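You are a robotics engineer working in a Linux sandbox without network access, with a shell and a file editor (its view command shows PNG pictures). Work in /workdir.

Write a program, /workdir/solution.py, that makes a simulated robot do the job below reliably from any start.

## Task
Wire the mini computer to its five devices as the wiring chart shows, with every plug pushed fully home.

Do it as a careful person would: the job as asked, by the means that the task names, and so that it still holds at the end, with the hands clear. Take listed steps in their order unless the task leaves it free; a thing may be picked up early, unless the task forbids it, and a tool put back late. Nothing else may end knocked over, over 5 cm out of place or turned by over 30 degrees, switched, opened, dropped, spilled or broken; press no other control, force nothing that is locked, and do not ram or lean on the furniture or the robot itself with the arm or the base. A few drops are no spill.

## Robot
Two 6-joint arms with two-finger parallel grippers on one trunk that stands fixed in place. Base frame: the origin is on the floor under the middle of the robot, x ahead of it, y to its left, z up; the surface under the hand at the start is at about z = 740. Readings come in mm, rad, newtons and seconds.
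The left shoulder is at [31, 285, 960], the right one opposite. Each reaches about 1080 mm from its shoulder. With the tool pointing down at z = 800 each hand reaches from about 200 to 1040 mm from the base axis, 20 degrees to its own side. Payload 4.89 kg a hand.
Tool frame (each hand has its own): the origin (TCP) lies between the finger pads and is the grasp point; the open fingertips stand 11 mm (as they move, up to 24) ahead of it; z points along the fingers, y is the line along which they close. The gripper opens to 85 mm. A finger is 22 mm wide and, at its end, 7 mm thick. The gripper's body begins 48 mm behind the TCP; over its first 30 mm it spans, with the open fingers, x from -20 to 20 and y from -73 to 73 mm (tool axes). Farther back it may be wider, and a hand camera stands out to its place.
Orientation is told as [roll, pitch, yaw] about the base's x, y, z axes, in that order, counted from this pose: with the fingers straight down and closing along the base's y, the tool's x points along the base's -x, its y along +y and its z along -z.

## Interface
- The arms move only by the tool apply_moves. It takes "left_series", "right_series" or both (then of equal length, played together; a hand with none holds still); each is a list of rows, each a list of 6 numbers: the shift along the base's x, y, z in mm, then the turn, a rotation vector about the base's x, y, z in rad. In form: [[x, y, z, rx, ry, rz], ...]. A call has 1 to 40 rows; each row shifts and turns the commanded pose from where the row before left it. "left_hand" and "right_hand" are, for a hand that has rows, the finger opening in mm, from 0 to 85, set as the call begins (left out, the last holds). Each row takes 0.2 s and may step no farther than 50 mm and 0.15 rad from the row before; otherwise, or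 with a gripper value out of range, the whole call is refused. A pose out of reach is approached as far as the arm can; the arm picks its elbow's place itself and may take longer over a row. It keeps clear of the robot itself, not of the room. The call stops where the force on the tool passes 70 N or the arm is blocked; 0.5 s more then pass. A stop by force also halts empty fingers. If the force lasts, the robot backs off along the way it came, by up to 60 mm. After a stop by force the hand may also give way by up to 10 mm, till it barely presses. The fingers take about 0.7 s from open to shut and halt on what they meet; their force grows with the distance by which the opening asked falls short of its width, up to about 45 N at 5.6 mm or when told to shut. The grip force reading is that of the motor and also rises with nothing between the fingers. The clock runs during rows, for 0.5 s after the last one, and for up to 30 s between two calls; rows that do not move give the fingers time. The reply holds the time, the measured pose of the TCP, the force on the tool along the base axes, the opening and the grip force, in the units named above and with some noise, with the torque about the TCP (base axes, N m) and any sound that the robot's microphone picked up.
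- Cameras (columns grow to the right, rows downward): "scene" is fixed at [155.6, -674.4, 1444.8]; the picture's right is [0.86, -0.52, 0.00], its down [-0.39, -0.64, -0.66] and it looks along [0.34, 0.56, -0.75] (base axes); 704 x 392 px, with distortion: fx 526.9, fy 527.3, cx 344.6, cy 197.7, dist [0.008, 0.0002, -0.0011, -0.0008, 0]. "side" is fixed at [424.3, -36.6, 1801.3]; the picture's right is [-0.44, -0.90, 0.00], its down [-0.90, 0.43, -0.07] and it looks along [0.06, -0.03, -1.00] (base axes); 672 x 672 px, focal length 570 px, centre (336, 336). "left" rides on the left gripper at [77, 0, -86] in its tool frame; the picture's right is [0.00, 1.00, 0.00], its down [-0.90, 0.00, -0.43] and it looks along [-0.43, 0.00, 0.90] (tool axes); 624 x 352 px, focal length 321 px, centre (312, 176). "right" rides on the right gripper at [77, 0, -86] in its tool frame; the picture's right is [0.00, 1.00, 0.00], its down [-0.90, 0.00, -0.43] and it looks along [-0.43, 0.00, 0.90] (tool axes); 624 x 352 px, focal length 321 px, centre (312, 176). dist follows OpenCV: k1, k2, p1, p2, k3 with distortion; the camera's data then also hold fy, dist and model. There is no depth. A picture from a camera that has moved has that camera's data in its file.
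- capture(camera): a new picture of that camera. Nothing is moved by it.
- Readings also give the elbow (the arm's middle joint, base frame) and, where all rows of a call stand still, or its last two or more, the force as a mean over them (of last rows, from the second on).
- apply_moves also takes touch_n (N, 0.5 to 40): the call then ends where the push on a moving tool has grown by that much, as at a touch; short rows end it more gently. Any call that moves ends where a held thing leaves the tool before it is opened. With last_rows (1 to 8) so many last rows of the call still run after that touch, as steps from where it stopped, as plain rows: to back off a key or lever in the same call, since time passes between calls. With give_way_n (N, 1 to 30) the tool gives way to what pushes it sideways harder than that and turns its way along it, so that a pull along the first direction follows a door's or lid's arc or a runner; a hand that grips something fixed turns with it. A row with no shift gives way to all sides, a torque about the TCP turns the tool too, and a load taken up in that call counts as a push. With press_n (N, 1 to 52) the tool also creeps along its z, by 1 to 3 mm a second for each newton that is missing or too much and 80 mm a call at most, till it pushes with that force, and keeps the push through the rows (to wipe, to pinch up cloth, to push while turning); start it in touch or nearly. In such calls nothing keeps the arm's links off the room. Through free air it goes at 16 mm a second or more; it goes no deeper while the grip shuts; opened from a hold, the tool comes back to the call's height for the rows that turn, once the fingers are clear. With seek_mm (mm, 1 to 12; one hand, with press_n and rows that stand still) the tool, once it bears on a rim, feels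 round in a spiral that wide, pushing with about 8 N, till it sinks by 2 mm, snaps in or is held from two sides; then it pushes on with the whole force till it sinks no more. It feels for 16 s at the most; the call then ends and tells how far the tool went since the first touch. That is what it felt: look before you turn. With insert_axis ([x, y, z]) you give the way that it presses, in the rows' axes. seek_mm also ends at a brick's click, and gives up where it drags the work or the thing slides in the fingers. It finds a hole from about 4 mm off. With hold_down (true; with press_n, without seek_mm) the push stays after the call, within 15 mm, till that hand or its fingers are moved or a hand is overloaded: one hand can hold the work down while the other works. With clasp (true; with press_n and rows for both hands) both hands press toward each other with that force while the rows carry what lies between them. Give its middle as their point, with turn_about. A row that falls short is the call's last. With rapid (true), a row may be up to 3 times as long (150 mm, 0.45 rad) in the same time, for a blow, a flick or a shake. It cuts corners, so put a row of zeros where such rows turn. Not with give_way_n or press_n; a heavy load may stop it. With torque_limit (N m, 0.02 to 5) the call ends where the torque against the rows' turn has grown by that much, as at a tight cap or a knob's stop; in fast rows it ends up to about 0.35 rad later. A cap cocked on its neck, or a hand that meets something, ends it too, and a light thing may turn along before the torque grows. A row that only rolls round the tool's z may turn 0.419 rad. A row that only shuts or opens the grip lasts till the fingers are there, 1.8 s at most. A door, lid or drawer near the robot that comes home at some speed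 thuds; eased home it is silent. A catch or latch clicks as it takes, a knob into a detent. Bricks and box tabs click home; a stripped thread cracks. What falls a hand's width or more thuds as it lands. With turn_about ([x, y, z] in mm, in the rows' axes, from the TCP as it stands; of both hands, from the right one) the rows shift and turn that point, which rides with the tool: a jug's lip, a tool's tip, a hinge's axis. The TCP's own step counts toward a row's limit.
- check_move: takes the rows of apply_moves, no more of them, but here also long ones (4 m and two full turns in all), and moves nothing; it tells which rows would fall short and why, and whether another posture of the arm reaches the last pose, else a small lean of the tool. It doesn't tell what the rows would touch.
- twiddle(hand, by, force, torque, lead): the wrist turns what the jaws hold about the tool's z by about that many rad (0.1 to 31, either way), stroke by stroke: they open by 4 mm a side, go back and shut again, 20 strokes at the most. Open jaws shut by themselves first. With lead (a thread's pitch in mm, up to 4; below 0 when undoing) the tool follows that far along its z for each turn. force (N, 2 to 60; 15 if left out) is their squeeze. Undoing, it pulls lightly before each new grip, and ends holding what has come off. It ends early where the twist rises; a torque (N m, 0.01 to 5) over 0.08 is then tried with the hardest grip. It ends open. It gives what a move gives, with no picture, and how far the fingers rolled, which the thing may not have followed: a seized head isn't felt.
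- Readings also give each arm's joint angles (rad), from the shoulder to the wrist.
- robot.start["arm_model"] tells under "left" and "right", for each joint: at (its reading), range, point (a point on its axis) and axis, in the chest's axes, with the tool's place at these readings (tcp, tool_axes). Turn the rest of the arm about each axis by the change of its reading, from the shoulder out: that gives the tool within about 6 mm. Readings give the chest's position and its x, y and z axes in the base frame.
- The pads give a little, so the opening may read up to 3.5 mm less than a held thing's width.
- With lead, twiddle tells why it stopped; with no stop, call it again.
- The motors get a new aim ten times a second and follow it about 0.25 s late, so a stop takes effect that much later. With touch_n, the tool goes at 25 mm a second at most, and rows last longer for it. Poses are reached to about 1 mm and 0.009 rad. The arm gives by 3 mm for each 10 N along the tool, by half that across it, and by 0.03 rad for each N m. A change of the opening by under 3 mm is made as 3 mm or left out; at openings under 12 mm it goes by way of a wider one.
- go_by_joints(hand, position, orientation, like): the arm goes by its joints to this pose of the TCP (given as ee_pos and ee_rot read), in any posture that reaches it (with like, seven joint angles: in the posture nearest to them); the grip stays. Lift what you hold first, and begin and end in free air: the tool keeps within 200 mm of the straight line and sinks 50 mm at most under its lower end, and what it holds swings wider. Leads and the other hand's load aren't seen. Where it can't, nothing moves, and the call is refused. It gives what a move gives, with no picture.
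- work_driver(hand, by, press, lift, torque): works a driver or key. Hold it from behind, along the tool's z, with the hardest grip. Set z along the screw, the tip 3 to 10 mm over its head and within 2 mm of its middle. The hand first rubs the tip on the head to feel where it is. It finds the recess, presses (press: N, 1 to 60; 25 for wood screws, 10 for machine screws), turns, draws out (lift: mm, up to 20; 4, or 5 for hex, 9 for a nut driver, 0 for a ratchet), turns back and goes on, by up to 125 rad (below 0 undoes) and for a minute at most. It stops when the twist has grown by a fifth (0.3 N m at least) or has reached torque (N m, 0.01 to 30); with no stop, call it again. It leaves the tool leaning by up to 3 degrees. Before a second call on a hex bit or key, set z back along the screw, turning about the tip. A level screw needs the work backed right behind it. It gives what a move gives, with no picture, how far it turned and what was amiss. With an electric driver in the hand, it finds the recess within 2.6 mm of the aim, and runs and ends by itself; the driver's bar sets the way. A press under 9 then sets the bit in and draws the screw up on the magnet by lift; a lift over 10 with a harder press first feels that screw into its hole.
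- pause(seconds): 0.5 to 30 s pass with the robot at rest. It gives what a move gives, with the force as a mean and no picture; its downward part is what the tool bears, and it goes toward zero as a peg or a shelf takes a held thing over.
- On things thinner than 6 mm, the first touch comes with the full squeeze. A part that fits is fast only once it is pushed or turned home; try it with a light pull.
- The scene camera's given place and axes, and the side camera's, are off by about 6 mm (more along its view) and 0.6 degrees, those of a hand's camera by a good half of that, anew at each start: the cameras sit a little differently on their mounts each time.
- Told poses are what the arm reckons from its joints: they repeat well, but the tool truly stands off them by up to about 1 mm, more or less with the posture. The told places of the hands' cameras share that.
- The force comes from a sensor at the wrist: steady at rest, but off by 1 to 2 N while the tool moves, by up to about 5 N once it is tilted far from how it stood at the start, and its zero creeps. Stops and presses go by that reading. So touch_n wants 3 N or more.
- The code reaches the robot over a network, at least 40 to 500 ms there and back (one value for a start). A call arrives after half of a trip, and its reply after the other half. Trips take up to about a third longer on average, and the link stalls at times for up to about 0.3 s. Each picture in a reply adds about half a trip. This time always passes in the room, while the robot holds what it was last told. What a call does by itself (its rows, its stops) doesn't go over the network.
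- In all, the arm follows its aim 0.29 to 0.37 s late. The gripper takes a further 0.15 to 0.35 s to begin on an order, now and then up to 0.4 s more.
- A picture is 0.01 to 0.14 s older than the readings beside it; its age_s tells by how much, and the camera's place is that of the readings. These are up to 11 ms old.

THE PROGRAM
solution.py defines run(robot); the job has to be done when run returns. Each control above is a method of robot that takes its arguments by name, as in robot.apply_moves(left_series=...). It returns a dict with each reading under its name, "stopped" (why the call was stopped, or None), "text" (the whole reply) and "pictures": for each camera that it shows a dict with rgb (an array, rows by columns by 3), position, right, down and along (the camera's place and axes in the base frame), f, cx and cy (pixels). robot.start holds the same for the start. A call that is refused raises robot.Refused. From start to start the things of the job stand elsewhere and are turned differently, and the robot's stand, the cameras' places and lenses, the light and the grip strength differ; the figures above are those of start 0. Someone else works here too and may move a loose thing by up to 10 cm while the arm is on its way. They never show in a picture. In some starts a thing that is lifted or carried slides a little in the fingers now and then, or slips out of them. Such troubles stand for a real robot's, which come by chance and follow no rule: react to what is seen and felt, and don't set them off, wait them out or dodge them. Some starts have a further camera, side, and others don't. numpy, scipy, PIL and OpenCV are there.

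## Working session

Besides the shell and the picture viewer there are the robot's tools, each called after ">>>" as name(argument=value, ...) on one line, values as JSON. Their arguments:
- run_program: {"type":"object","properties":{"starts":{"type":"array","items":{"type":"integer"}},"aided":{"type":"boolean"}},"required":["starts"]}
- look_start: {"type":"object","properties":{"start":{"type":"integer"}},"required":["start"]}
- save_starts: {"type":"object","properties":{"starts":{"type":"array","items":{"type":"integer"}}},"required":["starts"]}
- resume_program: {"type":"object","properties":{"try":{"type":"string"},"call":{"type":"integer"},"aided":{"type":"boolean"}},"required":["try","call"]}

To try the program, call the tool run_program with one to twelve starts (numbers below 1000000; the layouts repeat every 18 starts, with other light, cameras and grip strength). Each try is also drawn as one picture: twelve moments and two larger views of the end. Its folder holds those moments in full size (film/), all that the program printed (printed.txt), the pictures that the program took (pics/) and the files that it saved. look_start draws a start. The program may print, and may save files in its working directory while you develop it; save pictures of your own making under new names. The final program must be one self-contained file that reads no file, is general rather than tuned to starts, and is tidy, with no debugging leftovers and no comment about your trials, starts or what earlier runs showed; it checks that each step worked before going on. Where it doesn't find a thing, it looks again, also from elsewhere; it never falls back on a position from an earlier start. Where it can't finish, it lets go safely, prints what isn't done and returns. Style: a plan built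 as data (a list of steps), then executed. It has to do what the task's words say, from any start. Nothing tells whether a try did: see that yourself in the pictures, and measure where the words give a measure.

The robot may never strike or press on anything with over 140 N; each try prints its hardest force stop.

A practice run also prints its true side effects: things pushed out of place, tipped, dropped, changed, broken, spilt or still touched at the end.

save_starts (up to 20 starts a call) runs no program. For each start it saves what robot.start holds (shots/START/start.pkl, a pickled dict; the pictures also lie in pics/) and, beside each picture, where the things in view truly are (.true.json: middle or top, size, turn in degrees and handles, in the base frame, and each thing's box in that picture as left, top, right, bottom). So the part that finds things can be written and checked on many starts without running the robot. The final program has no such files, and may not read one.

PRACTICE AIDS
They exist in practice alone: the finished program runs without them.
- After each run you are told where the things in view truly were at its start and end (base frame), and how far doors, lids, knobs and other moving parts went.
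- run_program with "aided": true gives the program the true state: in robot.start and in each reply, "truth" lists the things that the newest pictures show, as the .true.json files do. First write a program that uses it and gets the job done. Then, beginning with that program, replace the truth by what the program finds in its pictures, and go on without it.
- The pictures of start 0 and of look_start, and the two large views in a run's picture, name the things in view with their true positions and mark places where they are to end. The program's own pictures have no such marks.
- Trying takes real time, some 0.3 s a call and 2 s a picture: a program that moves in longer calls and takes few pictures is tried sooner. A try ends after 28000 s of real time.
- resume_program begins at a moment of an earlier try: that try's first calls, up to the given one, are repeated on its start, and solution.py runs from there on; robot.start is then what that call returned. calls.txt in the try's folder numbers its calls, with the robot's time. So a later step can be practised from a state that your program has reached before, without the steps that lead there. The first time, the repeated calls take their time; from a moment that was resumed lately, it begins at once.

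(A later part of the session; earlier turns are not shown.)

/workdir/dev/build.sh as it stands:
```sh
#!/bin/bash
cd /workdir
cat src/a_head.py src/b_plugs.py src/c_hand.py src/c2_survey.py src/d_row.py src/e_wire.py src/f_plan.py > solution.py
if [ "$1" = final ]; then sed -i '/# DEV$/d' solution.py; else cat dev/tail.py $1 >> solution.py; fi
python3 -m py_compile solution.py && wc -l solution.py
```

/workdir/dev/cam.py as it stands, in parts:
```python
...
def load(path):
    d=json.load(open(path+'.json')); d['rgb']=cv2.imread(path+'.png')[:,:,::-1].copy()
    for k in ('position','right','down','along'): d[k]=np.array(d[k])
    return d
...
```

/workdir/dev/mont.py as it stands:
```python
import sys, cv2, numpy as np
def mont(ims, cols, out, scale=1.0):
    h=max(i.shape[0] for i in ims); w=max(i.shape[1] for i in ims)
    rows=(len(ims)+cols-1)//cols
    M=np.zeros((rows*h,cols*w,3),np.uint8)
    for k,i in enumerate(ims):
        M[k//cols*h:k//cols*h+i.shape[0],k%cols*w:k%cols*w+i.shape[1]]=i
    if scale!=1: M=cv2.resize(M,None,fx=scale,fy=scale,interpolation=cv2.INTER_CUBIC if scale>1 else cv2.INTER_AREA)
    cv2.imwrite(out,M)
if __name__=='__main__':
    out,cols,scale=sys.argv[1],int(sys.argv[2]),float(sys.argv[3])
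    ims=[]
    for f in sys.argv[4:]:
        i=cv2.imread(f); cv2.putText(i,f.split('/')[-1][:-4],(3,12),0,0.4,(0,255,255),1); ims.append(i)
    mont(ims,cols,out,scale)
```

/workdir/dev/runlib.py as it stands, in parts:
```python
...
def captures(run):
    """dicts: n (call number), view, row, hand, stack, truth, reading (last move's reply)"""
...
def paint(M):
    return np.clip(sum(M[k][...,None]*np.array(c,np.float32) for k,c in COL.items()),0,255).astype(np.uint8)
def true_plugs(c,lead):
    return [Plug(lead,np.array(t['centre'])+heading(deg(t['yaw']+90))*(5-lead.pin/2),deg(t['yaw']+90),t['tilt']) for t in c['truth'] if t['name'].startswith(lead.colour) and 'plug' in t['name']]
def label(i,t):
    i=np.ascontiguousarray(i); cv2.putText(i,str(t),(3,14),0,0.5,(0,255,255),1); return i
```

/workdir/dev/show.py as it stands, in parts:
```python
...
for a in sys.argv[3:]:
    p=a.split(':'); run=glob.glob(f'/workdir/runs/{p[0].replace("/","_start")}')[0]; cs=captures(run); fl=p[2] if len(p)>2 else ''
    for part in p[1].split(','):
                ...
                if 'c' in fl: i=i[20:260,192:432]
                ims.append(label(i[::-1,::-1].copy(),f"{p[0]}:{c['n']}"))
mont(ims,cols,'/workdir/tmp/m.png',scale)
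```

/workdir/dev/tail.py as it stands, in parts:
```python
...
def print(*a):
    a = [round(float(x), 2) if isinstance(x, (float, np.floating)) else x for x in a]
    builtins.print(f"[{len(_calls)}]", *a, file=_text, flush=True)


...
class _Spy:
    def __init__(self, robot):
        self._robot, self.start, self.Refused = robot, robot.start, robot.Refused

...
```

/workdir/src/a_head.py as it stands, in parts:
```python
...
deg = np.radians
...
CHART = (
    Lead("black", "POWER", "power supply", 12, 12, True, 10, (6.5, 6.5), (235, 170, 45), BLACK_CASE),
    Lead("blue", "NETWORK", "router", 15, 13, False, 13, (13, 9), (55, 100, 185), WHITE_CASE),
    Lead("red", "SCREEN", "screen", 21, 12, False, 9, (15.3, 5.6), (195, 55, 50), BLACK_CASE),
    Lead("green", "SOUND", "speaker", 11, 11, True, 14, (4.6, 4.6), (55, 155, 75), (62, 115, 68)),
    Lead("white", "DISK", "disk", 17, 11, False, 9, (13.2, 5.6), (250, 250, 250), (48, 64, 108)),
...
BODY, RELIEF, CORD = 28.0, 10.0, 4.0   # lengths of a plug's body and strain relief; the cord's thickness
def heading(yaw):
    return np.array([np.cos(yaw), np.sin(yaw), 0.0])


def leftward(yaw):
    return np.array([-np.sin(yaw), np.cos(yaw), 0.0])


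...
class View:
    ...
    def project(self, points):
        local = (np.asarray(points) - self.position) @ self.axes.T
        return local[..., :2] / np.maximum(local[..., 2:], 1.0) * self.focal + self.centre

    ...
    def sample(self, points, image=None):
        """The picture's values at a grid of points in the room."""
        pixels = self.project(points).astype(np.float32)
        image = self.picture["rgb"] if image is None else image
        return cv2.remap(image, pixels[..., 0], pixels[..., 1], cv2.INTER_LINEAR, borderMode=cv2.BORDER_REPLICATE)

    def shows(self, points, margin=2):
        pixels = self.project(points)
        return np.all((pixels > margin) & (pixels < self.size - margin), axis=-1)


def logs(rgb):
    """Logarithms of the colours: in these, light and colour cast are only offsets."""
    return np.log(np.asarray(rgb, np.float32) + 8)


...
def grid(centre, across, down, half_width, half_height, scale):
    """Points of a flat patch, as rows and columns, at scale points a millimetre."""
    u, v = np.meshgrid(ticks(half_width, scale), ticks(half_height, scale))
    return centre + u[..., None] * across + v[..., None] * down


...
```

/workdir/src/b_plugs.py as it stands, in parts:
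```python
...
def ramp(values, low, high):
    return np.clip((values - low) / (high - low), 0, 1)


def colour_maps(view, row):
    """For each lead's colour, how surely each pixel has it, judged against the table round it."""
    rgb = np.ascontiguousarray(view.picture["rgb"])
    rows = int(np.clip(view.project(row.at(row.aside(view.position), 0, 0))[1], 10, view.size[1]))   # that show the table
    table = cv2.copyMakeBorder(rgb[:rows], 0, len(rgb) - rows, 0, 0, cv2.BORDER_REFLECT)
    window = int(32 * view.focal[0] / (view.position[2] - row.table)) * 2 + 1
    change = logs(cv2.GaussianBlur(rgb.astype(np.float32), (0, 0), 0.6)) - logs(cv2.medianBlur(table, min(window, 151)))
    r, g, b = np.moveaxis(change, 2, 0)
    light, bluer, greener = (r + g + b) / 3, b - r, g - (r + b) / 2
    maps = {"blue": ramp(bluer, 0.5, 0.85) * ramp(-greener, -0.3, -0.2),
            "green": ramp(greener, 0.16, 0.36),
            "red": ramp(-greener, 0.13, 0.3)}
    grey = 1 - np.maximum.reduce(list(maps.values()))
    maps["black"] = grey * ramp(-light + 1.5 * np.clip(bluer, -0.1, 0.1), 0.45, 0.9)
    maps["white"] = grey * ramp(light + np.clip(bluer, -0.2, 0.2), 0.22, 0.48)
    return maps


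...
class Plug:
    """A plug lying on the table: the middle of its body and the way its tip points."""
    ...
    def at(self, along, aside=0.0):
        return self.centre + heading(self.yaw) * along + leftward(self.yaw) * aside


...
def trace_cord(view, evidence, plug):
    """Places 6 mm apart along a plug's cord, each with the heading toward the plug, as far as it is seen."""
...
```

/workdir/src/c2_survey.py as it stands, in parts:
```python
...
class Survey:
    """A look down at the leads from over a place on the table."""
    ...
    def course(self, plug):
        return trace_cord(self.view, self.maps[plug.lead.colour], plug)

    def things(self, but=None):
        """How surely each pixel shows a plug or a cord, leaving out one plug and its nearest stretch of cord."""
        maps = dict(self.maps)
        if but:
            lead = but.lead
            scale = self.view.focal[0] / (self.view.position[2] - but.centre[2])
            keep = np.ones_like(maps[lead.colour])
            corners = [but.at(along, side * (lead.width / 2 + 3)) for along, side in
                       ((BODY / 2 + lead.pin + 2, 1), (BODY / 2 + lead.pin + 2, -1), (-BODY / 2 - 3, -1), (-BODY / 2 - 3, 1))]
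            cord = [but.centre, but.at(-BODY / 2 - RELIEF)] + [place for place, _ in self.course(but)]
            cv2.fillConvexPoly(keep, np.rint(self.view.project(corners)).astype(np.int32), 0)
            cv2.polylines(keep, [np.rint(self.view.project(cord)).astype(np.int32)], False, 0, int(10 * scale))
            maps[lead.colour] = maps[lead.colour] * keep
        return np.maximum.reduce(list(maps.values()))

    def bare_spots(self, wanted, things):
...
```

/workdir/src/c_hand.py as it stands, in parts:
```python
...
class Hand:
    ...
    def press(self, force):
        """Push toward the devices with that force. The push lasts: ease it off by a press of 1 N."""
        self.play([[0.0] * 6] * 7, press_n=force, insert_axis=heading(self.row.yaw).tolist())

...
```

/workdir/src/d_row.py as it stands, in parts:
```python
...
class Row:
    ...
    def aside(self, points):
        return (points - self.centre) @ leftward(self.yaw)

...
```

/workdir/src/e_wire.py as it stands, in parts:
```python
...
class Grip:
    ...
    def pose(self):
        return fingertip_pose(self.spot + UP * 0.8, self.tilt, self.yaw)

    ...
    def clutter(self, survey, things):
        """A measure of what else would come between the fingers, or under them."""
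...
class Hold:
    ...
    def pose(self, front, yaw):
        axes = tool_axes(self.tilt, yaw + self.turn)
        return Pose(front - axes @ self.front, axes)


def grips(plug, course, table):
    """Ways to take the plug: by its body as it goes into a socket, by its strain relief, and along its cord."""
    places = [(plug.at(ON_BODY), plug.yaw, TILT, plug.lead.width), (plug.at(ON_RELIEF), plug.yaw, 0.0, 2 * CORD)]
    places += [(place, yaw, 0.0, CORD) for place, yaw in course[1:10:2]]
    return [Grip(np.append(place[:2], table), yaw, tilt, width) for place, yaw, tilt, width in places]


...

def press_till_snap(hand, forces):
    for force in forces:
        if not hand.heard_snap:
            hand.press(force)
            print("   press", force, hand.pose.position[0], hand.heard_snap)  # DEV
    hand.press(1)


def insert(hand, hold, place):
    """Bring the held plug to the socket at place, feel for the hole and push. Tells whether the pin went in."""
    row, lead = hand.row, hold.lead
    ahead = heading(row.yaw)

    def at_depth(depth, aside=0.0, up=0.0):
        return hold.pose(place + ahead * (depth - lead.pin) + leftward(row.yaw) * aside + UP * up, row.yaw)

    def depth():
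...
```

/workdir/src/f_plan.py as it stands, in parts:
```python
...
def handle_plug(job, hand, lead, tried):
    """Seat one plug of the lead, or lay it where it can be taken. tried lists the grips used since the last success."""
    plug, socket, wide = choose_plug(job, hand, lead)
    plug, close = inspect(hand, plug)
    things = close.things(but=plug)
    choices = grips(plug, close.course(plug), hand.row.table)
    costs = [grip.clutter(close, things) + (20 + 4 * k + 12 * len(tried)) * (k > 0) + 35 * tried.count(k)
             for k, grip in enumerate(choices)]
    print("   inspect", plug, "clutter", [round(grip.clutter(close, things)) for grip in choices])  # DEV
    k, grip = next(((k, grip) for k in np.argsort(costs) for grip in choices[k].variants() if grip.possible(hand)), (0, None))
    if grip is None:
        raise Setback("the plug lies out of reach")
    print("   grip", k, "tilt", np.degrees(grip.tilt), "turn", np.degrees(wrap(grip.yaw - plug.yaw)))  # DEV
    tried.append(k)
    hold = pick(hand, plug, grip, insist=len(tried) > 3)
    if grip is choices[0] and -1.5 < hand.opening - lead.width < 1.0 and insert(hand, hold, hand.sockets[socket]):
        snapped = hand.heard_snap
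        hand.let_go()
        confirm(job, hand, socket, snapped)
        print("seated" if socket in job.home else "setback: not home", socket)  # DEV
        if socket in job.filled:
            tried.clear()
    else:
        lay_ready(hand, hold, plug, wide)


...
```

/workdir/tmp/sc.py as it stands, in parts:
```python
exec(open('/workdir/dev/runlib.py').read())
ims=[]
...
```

View /workdir/tmp/m.png

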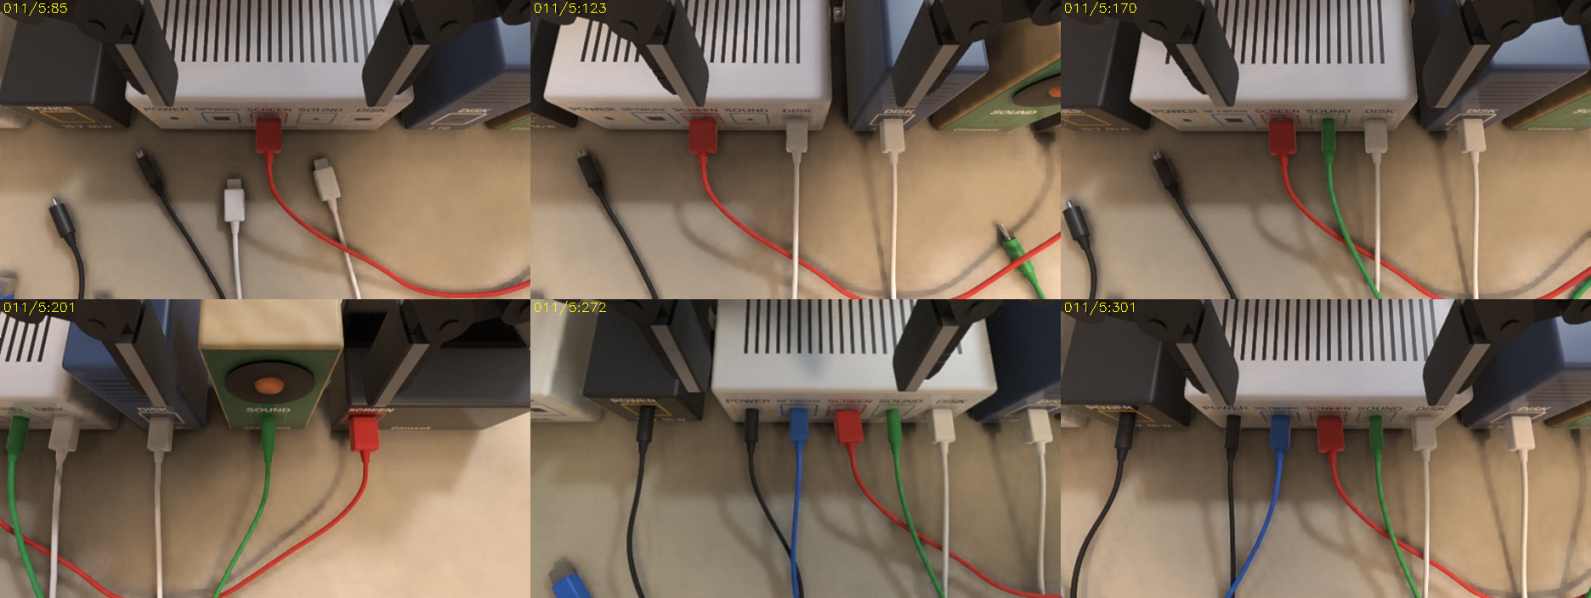

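```bash
cd /workdir && cat > dev/final.py <<'E'
import pickle,glob,sys,re,json
HOME=dict(red=14,white=14,black=13,blue=12,green=11)
for run in sorted(glob.glob(f'/workdir/runs/{sys.argv[1]}_start*')):
    C=pickle.load(open(run+'/calls.pkl','rb'))
    S={}
    face=None
    for c in C:
        for t in c['reply'].get('truth',[]):
            if t['name']=='wiring chart': face=t['centre'][0]-260
            if 'plug' in t['name'] and t['centre'][2]>770 and face and face-t['centre'][0]<20:
                S[t['name'].split()[0],round(t['centre'][1]/20)]=t
    print(run.split('/')[-1],[(k[0],t['centre'][1],face-t['centre'][0]-HOME[k[0]],t['yaw']+90,t['tilt']-90) for k,t in S.items() if abs(face-t['centre'][0]-HOME[k[0]])>0.5 or abs(t['yaw']+90)>1 or abs(t['tilt']-90)>1])
E
python3 dev/final.py 010; python3 dev/final.py 011; grep -h "14N.*True" runs/010*/log.txt; grep -h "probe.*True" runs/011*/log.txt;  cut -c1-150 runs/011_start14/log.txt | grep -v "seat \|survey\|opening\|press 28"
```

```text
010_start1 [('red', -439.0, -1.0, -1.0, 0), ('white', -190.0, 1.0, -1.0, 0), ('white', -189.0, 1.0, -2.0, 1)]
010_start11 [('white', -41.0, 0.0, 4.0, 2), ('blue', 305.0, 0.0, 0.0, -2), ('red', -288.0, 0.0, -4.0, 1)]
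010_start13 []
010_start14 []
010_start16 [('white', -90.0, 0.0, 0.0, -2), ('black', 160.0, 0.0, 0.0, 2), ('blue', 255.0, 0.0, 1.0, -2)]
010_start17 [('black', 211.0, 5.0, -2.0, -2), ('red', -289.0, -1.0, -1.0, 0), ('green', -209.0, 8.0, -35.0, 45)]
010_start2 [('white', 11.0, 0.0, -2.0, 2), ('black', 170.0, 1.0, 2.0, 1), ('red', 90.0, 0.0, 0.0, -2)]
010_start4 [('green', -100.0, -1.0, 0.0, 0), ('green', -310.0, -1.0, 0.0, 0), ('red', -390.0, -1.0, -1.0, 0), ('red', -60.0, -1.0, 1.0, 3), ('white', -220.0, -1.0, 0.0, -1), ('white', -140.0, -1.0, 0.0, -2), ('blue', -20.0, -1.0, 0.0, 0), ('blue', 205.0, -1.0, 0.0, -1)]
010_start5 [('white', -89.0, 0.0, -4.0, 2), ('green', -50.0, 7.0, 0.0, 3)]
010_start7 [('black', 20.0, 0.0, 0.0, 2), ('white', -220.0, 1.0, -1.0, 3), ('white', -140.0, 1.0, -1.0, 2)]
010_start8 [('black', 160.0, 1.0, 0.0, 2), ('black', 71.0, 0.0, -2.0, 2), ('red', -10.0, 0.0, 2.0, 0)]
010_start9 [('white', -170.0, 0.0, 1.0, 2), ('white', -90.0, 0.0, 1.0, 3), ('red', -339.0, 0.0, -1.0, -2)]
011_start14 [('black', 210.0, 1.0, -1.0, 2)]
011_start5 [('red', -10.0, 1.0, 0.0, -1), ('red', -12.0, 1.0, 5.0, 0)]
[67]    touch 5.04 14N 10.37 True
[169]    touch 3.55 14N 8.48 True
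[238]    touch 9.11 14N 14.57 True
[84]    touch 4.65 14N 10.24 True
[67]    touch 7.9 14N 13.25 True
[80]    probe [0. 0.] 1.59 > 8.43 True
[196]    probe [0. 0.] 5.48 > 13.28 True
[285]    probe [0. 0.] 8.37 > 13.27 True
[16] left [ 1.   4.4 12.1 -0.  -0.   0. ] [555.2  39.6 774.1] 18
[30] right [-0.3 -1.9  3.9 -0.   0.  -0. ] [554.6  40.3 774.1] 18
[38] right [-0.  -1.8  3.8 -0.   0.  -0. ] [554.6  40.3 774.1] {green: array([ 555. , -210. ,  773.6]), white: array([ 555.3, -119.8,  773.6]), red: a
[47] left [ 1.4  4.4 12.1 -0.  -0.   0. ] [555.2  39.7 774.1] {black: array([556.5, 209.8, 773.2]), blue: array([555.6, 305. , 773.9])}
[52]    inspect <red [401.4 -53.8 746.1] 20deg 0.96> clutter [0, 7, 0, 0, 0, 0, 4]
[53]    grip 0 tilt 15.0 turn 0.0
[55]    short 0.37
[58]       true-believed [ 1.  -0.4 -0.2] yaw 0.0 tilt 90 open 20.8
[61]    probe [0. 0.] -0.92 > 3.58 False
[67] seated (red, 'screen')
[71]    inspect <red [373.5  16.2 746.1] 78deg 0.96> clutter [0, 0, 1, 15, 16, 5, 0]
[72]    grip 0 tilt 15.0 turn 0.0
[74]    short -0.93
[77]       true-believed [ 0.1 -0.  -0.2] yaw 0.0 tilt 89 open 21.3
[80]    probe [0. 0.] 0.2 > 3.48 False
[86] seated (red, 'computer')
[90]    inspect <white [514.5 -96.  745.6] 8deg 0.92> clutter [0, 0, 0, 0, 0, 0, 0]
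[91]    grip 0 tilt 15.0 turn 0.0
[93]    short 0.37
[96]       true-believed [-0.6 -0.3 -0.6] yaw 0.0 tilt 90 open 16.7
[99]    probe [0. 0.] 0.38 > 4.39 False
[105] seated (white, 'disk')
[109]    inspect <white [507.6 -12.3 745.6] 6deg 0.94> clutter [0, 0, 1, 54]
[110]    grip 0 tilt 15.0 turn 0.0
[112]    short -0.83
[115]       true-believed [-0.5 -0.2 -0.4] yaw 0.0 tilt 90 open 16.7
[118]    probe [0. 0.] 0.91 > 5.16 False
[124] seated (white, 'computer')
[128]    inspect <green [ 501.5 -163.2  745.6] -12deg 0.93> clutter [0, 0, 0, 0, 0, 0, 15]
[129]    grip 0 tilt 15.0 turn 0.0
[131]    short 0.47
[134]       true-believed [ 0.4 -0.5 -0.9] yaw 0.0 tilt 90 open 10.8
[137]    probe [0. 0.] 1.78 > 9.24 False
[143] seated (green, 'computer')
[147]    inspect <green [ 482.4 -243.6  745.6] -40deg 0.97> clutter [40, 29, 31, 51, 70]
[148]    grip 0 tilt 15.0 turn 0.0
[150]    short 0.77
[153]       true-believed [ 0.7 -0.5 -0.3] yaw 0.0 tilt 90 open 10.8
[156]    probe [0. 0.] 4.44 > 9.14 False
[162] seated (green, 'speaker')
[167]    inspect <black [448.2 191.5 746.1] -36deg 0.85> clutter [0, 0, 0, 0, 0, 0, 9]
[168]    grip 0 tilt 15.0 turn 0.0
[170]    short 0.19
[173]       true-believed [-1.5  0.3 -0.3] yaw -1.0 tilt 90 open 11.6
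[176]    probe [0. 0.] 2.24 > 6.29 False
[182] seated (black, 'power supply')
[186]    inspect <black [410.1 103.9 746.1] -30deg 0.89> clutter [0, 0, 0, 0, 0, 0, 0]
[187]    grip 0 tilt 15.0 turn 0.0
[189]    short -0.31
[192]       true-believed [-0.7 -0.1  0. ] yaw -1.0 tilt 90 open 11.9
[195]    probe [0. 0.] 1.13 > 5.46 False
[201] seated (black, 'computer')
[205]    inspect <blue [409.5 262.4 746.6] 20deg 0.95> clutter [69, 43, 46, 69, 78, 48, 1]
[206]    grip 6 tilt 0.0 turn -15.0
[208]    short -0.09
[213]    lay ready <blue [399.2 300.4 746.6] 8deg 1.00> lift 6
[221]    inspect <blue [385.7 236.1 746.6] -18deg 0.86> clutter [83, 136, 86, 44, 47, 39, 20]
[222]    grip 0 tilt 15.0 turn 0.0
[224]       stop: pick<handle_plug stopped in row 14 (left hand): the force on the tool changed by as much as was asked; the commanded pose now l
[224]    short 2.09
[227]       true-believed [-1.   0.4  1.5] yaw 1.0 tilt 94 open 15.7
[230]    probe [0. 0.] 1.25 > 3.3 False
[232]    press 40 534.4 True
[237] seated (blue, 'computer')
[241]    inspect <blue [398.5 344.1 746.6] 54deg 0.91> clutter [0, 0, 0, 0, 0, 0, 0]
[242]    grip 0 tilt 15.0 turn 0.0
[244]    short -0.51
[247]       true-believed [-0.8  0.2  0.1] yaw 0.0 tilt 90 open 15.1
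[250]    probe [0. 0.] 4.59 > 9.03 False
[256] seated (blue, 'router')
[278] All ten plugs are home.
[278] real 750 sim 609.1 636.2
```

```bash
cd /workdir && python3 - <<'E'
p='src/e_wire.py'; s=open(p).read()
a=s.index("def press_till_snap"); b=s.index("def insert(")
s=s[:a]+'''def press_home(hand, forces):
    """Press harder and harder till the plug snaps in, then once more: it snaps a little short of the bottom."""
    last = forces[0]
    for force in forces:
        if not hand.heard_snap:
            hand.press(last := force)
            print("   press", force, hand.pose.position[0], hand.heard_snap)  # DEV
    if hand.heard_snap:
        hand.press(last)
        print("   press again", hand.pose.position[0])  # DEV
    hand.press(1)


'''+s[b:]
s=s.replace("press_till_snap","press_home")
open(p,'w').write(s)
E
cat > dev/insp.py <<'E'
exec(open('/workdir/dev/runlib.py').read())
# usage: insp.py cols run/start:n,n ...  top-down crops round the inspected plug, with the clutter map
import re
cols=int(sys.argv[1]); ims=[]
for a in sys.argv[2:]:
    p=a.split(':'); run=glob.glob(f'/workdir/runs/{p[0].replace("/","_start")}')[0]; cs=captures(run)
    log=open(run+'/log.txt').read()
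    for n in p[1].split(','):
        c=min(cs,key=lambda c:abs(c['n']-int(n)))
        m=re.search(rf"\[{c['n']}\]\s+inspect <(\w+) \[(.*?)\] (\S+)deg",log)
        lead=[l for l in CHART if l.colour==m.group(1)][0]
        plug=Plug(lead,np.array(m.group(2).split(),float),deg(float(m.group(3))),1)
        S=Survey.__new__(Survey); S.view,S.row=c['view'],c['row']; S.maps=colour_maps(S.view,S.row)
        pts=grid(plug.at(-25),-leftward(0),-heading(0),60,70,2)
        im=np.ascontiguousarray(S.view.sample(pts)[:,:,::-1]); th=S.view.sample(pts,S.things(but=plug))
        mp=S.view.sample(pts,paint(S.maps))//2; mp[th>0.8]=np.maximum(mp[th>0.8]*2,60)
        for g in grips(plug,S.course(plug),S.row.table):
            d=g.spot-plug.at(-25); cv2.circle(mp,(int(120-2*d[1]),int(140-2*d[0])),2,(0,255,255),-1)
        ims+=[label(im,f"{p[0]}:{c['n']}"),mp]
mont(ims,cols*2,'/workdir/tmp/m.png',1)
E
python3 dev/insp.py 3 011/5:52,127,174,244,257 011/14:147,205,221,167
```

```text
(no output)
```

View /workdir/tmp/m.png

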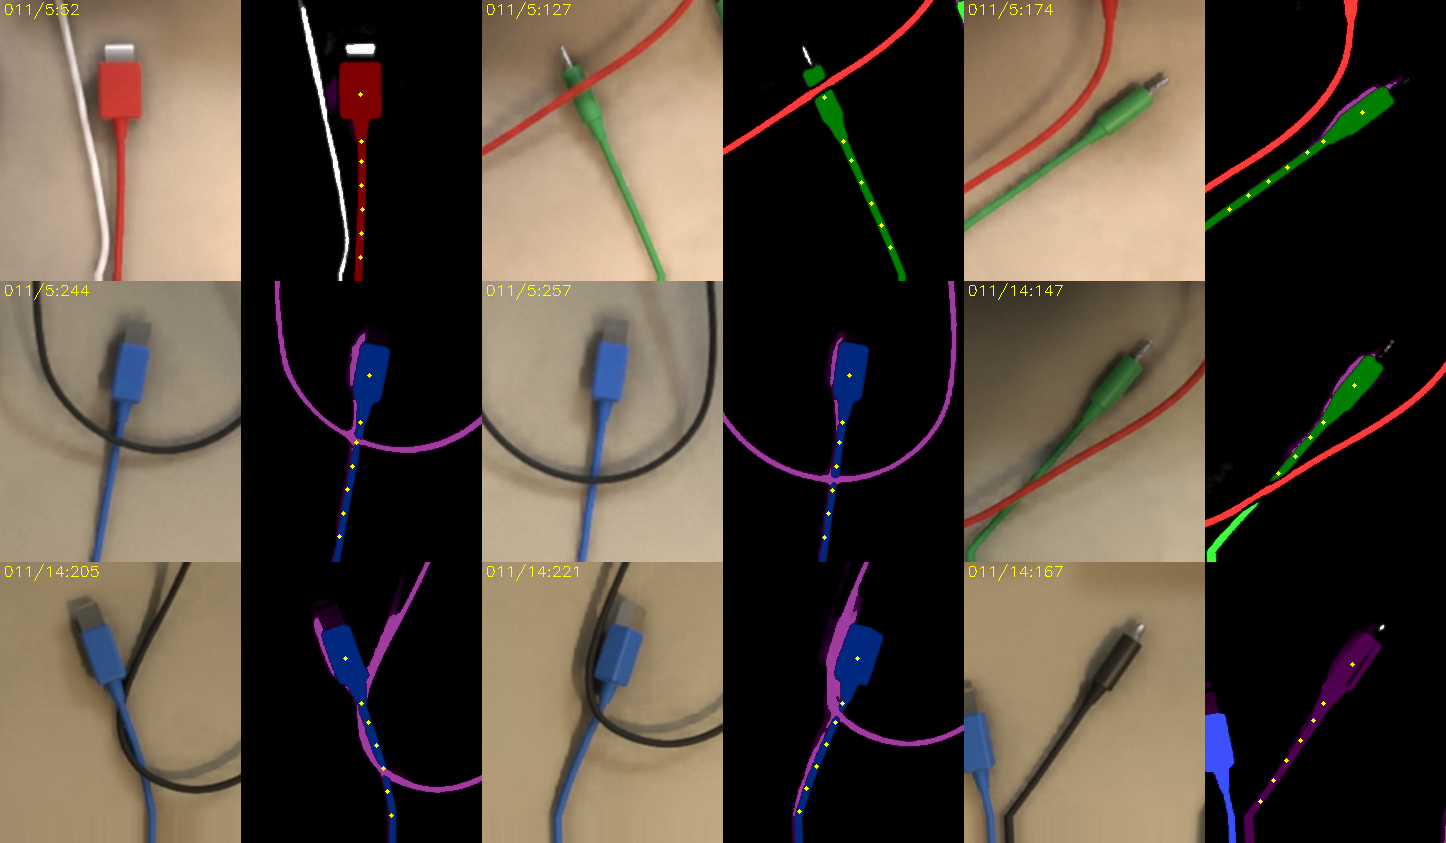

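```bash
cd /workdir && cat > tmp/sh.py <<'E'
exec(open('/workdir/dev/runlib.py').read())
def change(view,row):
    rgb = np.ascontiguousarray(view.picture["rgb"])
    rows = int(np.clip(view.project(row.at(row.aside(view.position), 0, 0))[1], 10, view.size[1]))
    table = cv2.copyMakeBorder(rgb[:rows], 0, len(rgb) - rows, 0, 0, cv2.BORDER_REFLECT)
    window = int(32 * view.focal[0] / (view.position[2] - row.table)) * 2 + 1
    return logs(cv2.GaussianBlur(rgb.astype(np.float32), (0, 0), 0.6)) - logs(cv2.medianBlur(table, min(window, 151)))
np.set_printoptions(precision=2)
for run in sorted(glob.glob('runs/01[01]_start*')):
    cs=[c for c in captures(run) if c['stack'][1]=='__init__' and c['n']>40]
    cord=[];shad=[]
    for c in cs[::2]:
        v,row=c['view'],c['row']; ch=change(v,row); L=ch.mean(2); B=ch[...,2]-ch[...,0]; M=colour_maps(v,row)
        col=np.maximum.reduce([M[k] for k in ('red','green','blue')])
        for lead in CHART:
            for t in true_plugs(c,lead):
                if t.centre[2]>748 or not v.shows([t.at(-50),t.at(20)]).all() or abs(row.aside(t.centre)-row.aside(v.position))>150: continue
                if lead.colour=='black':
                    for p,y in trace_cord(v,M['black'],t)[1:10]:
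                        pts=grid(p,heading(y),leftward(y),0.5,4,2); l=v.sample(pts,L); k=np.unravel_index(l.argmin(),l.shape); cord.append((l[k],v.sample(pts,B)[k]))
                else:
                    pts=grid(t.centre,heading(t.yaw),leftward(t.yaw),12,lead.width/2+7,2); l=np.where(v.sample(pts,col)<0.1,v.sample(pts,L),0)
                    k=np.unravel_index(np.argsort(l,axis=None)[40],l.shape); shad.append((l[k],v.sample(pts,B)[k]))
    if cord and shad:
        cord=np.array(cord);shad=np.array(shad)
        print(run[5:],'cord light',np.percentile(cord[:,0],[10,50,90]),'bluer',np.percentile(cord[:,1],[10,50,90]),'| shadow',np.percentile(shad[:,0],[5,20,50]),'bluer',np.percentile(shad[shad[:,0]<=np.percentile(shad[:,0],40),1],[10,50,90]))
E
python3 tmp/sh.py
```

```text
010_start1 cord light [-1.21 -1.12 -1.06] bluer [-0.07 -0.05  0.42] | shadow [-1.05 -0.83 -0.77] bluer [0.02 0.05 0.17]
010_start11 cord light [-1.48 -1.34 -1.27] bluer [-0.11 -0.08 -0.05] | shadow [-0.77 -0.63 -0.43] bluer [-0.22 -0.08  0.21]
010_start13 cord light [-1.29 -1.17 -1.08] bluer [-0.13 -0.08 -0.05] | shadow [-0.66 -0.57 -0.4 ] bluer [-0.14 -0.03  0.12]
010_start16 cord light [-1.34 -1.3  -1.23] bluer [-0.09 -0.06 -0.01] | shadow [-1.13 -0.64 -0.48] bluer [-0.08 -0.04  0.11]
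010_start17 cord light [-1.24 -1.18 -1.13] bluer [-0.18 -0.13 -0.09] | shadow [-0.8  -0.58 -0.51] bluer [-0.08 -0.01  0.13]
010_start2 cord light [-1.46 -0.98 -0.78] bluer [-0.09 -0.05 -0.01] | shadow [-0.66 -0.58 -0.41] bluer [-0.16 -0.07  0.05]
010_start4 cord light [-1.15 -1.06 -0.94] bluer [-0.06 -0.03  0.01] | shadow [-0.63 -0.47 -0.32] bluer [-0.24 -0.02  0.13]
010_start5 cord light [-1.08 -1.03 -0.96] bluer [-0.06 -0.03  0.08] | shadow [-1.03 -0.84 -0.58] bluer [-0.2   0.03  0.16]
010_start7 cord light [-1.17 -1.07 -0.91] bluer [-0.09 -0.02  0.15] | shadow [-0.94 -0.81 -0.73] bluer [-0.08 -0.01  0.12]
010_start8 cord light [-1.21 -1.16 -1.11] bluer [-0.12 -0.1  -0.07] | shadow [-0.67 -0.51 -0.44] bluer [-0.17 -0.08  0.2 ]
010_start9 cord light [-1.27 -1.17 -1.06] bluer [-0.13 -0.1  -0.06] | shadow [-0.64 -0.6  -0.51] bluer [-0.27 -0.22  0.04]
011_start14 cord light [-1.37 -1.27 -1.11] bluer [-0.1  -0.02  0.04] | shadow [-1.29 -0.82 -0.56] bluer [-0.07  0.01  0.07]
011_start5 cord light [-1.22 -1.16 -1.  ] bluer [-0.05  0.03  0.09] | shadow [-0.95 -0.78 -0.58] bluer [-0.16 -0.06  0.12]
```

```bash
cd /workdir && python3 - <<'E'
p='src/b_plugs.py'; s=open(p).read()
s=s.replace('''    maps["white"] =''','''    maps["deep black"] = maps["black"] * ramp(-light, 0.85, 1.0)   # darker than the shadow beside a plug
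    maps["white"] =''')
open(p,'w').write(s)
p='src/c2_survey.py'; s=open(p).read()
a=s.index("        if but:\n"); b=s.index("        return np.maximum.reduce(list(maps.values()))")
s=s[:a]+'''        if but:
            lead, project = but.lead, self.view.project
            front, back, half = BODY / 2 + lead.pin, -BODY / 2, lead.width / 2
            outline = [but.at(front, half), but.at(back, half), but.at(back - RELIEF),
                       but.at(back, -half), but.at(front, -half)]
            cord = [but.at(back - RELIEF)] + [place for place, _ in self.course(but)]
            scale = self.view.focal[0] / (self.view.position[2] - but.centre[2])
            rest = np.ones(maps["black"].shape, np.uint8)
            cv2.fillConvexPoly(rest, np.rint(project(outline)).astype(np.int32), 0)
            cv2.polylines(rest, [np.rint(project(cord)).astype(np.int32)], False, 0, int(CORD * scale))
            away = cv2.distanceTransform(rest, cv2.DIST_L2, 3) / scale
            maps["black"] = np.where(away < 6, maps["deep black"], maps["black"])
            maps[lead.colour] = maps[lead.colour] * (away > 3)
        return np.maximum.reduce([maps[lead.colour] for lead in CHART])
'''+s[b+len("        return np.maximum.reduce(list(maps.values()))\n"):]
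open(p,'w').write(s)
p='src/f_plan.py'; s=open(p).read()
s=s.replace("(20 + 4 * k + 12 * len(tried))","(20 + 6 * k + 12 * len(tried))")
open(p,'w').write(s)
p='dev/insp.py'; s=open(p).read()
s=s.replace("        ims+=[label(im,","        label(mp,' '.join(str(round(g.clutter(S,S.things(but=plug)))) for g in grips(plug,S.course(plug),S.row.table)))\n        ims+=[label(im,")
open(p,'w').write(s)
E
python3 dev/insp.py 3 011/5:52,127,174,244,257 011/14:147,205,221,167
```

```text
(no output)
```

View /workdir/tmp/m.png

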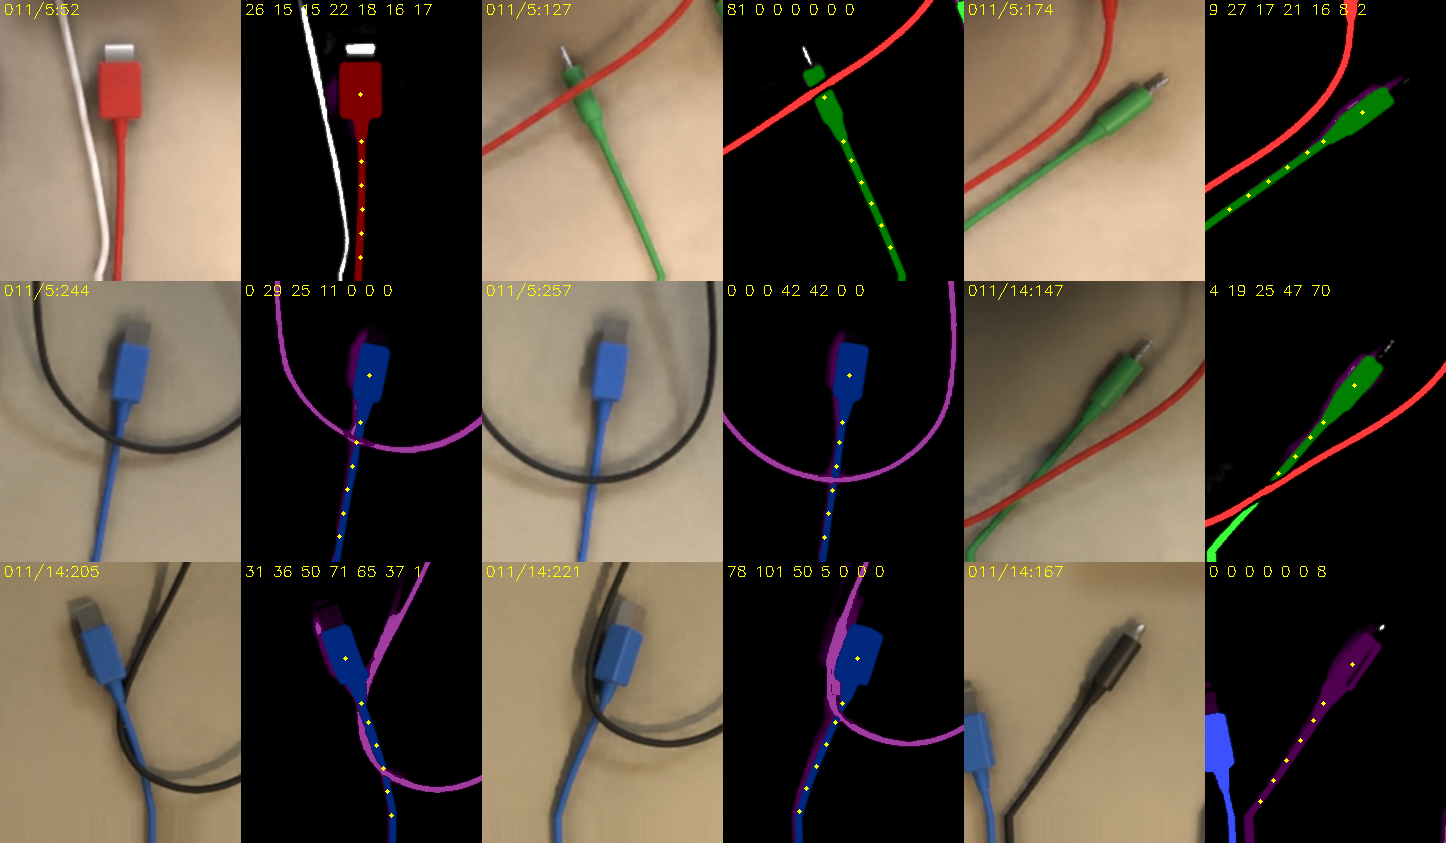

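```bash
cd /workdir && dev/build.sh
```

```text
1070 solution.py
```

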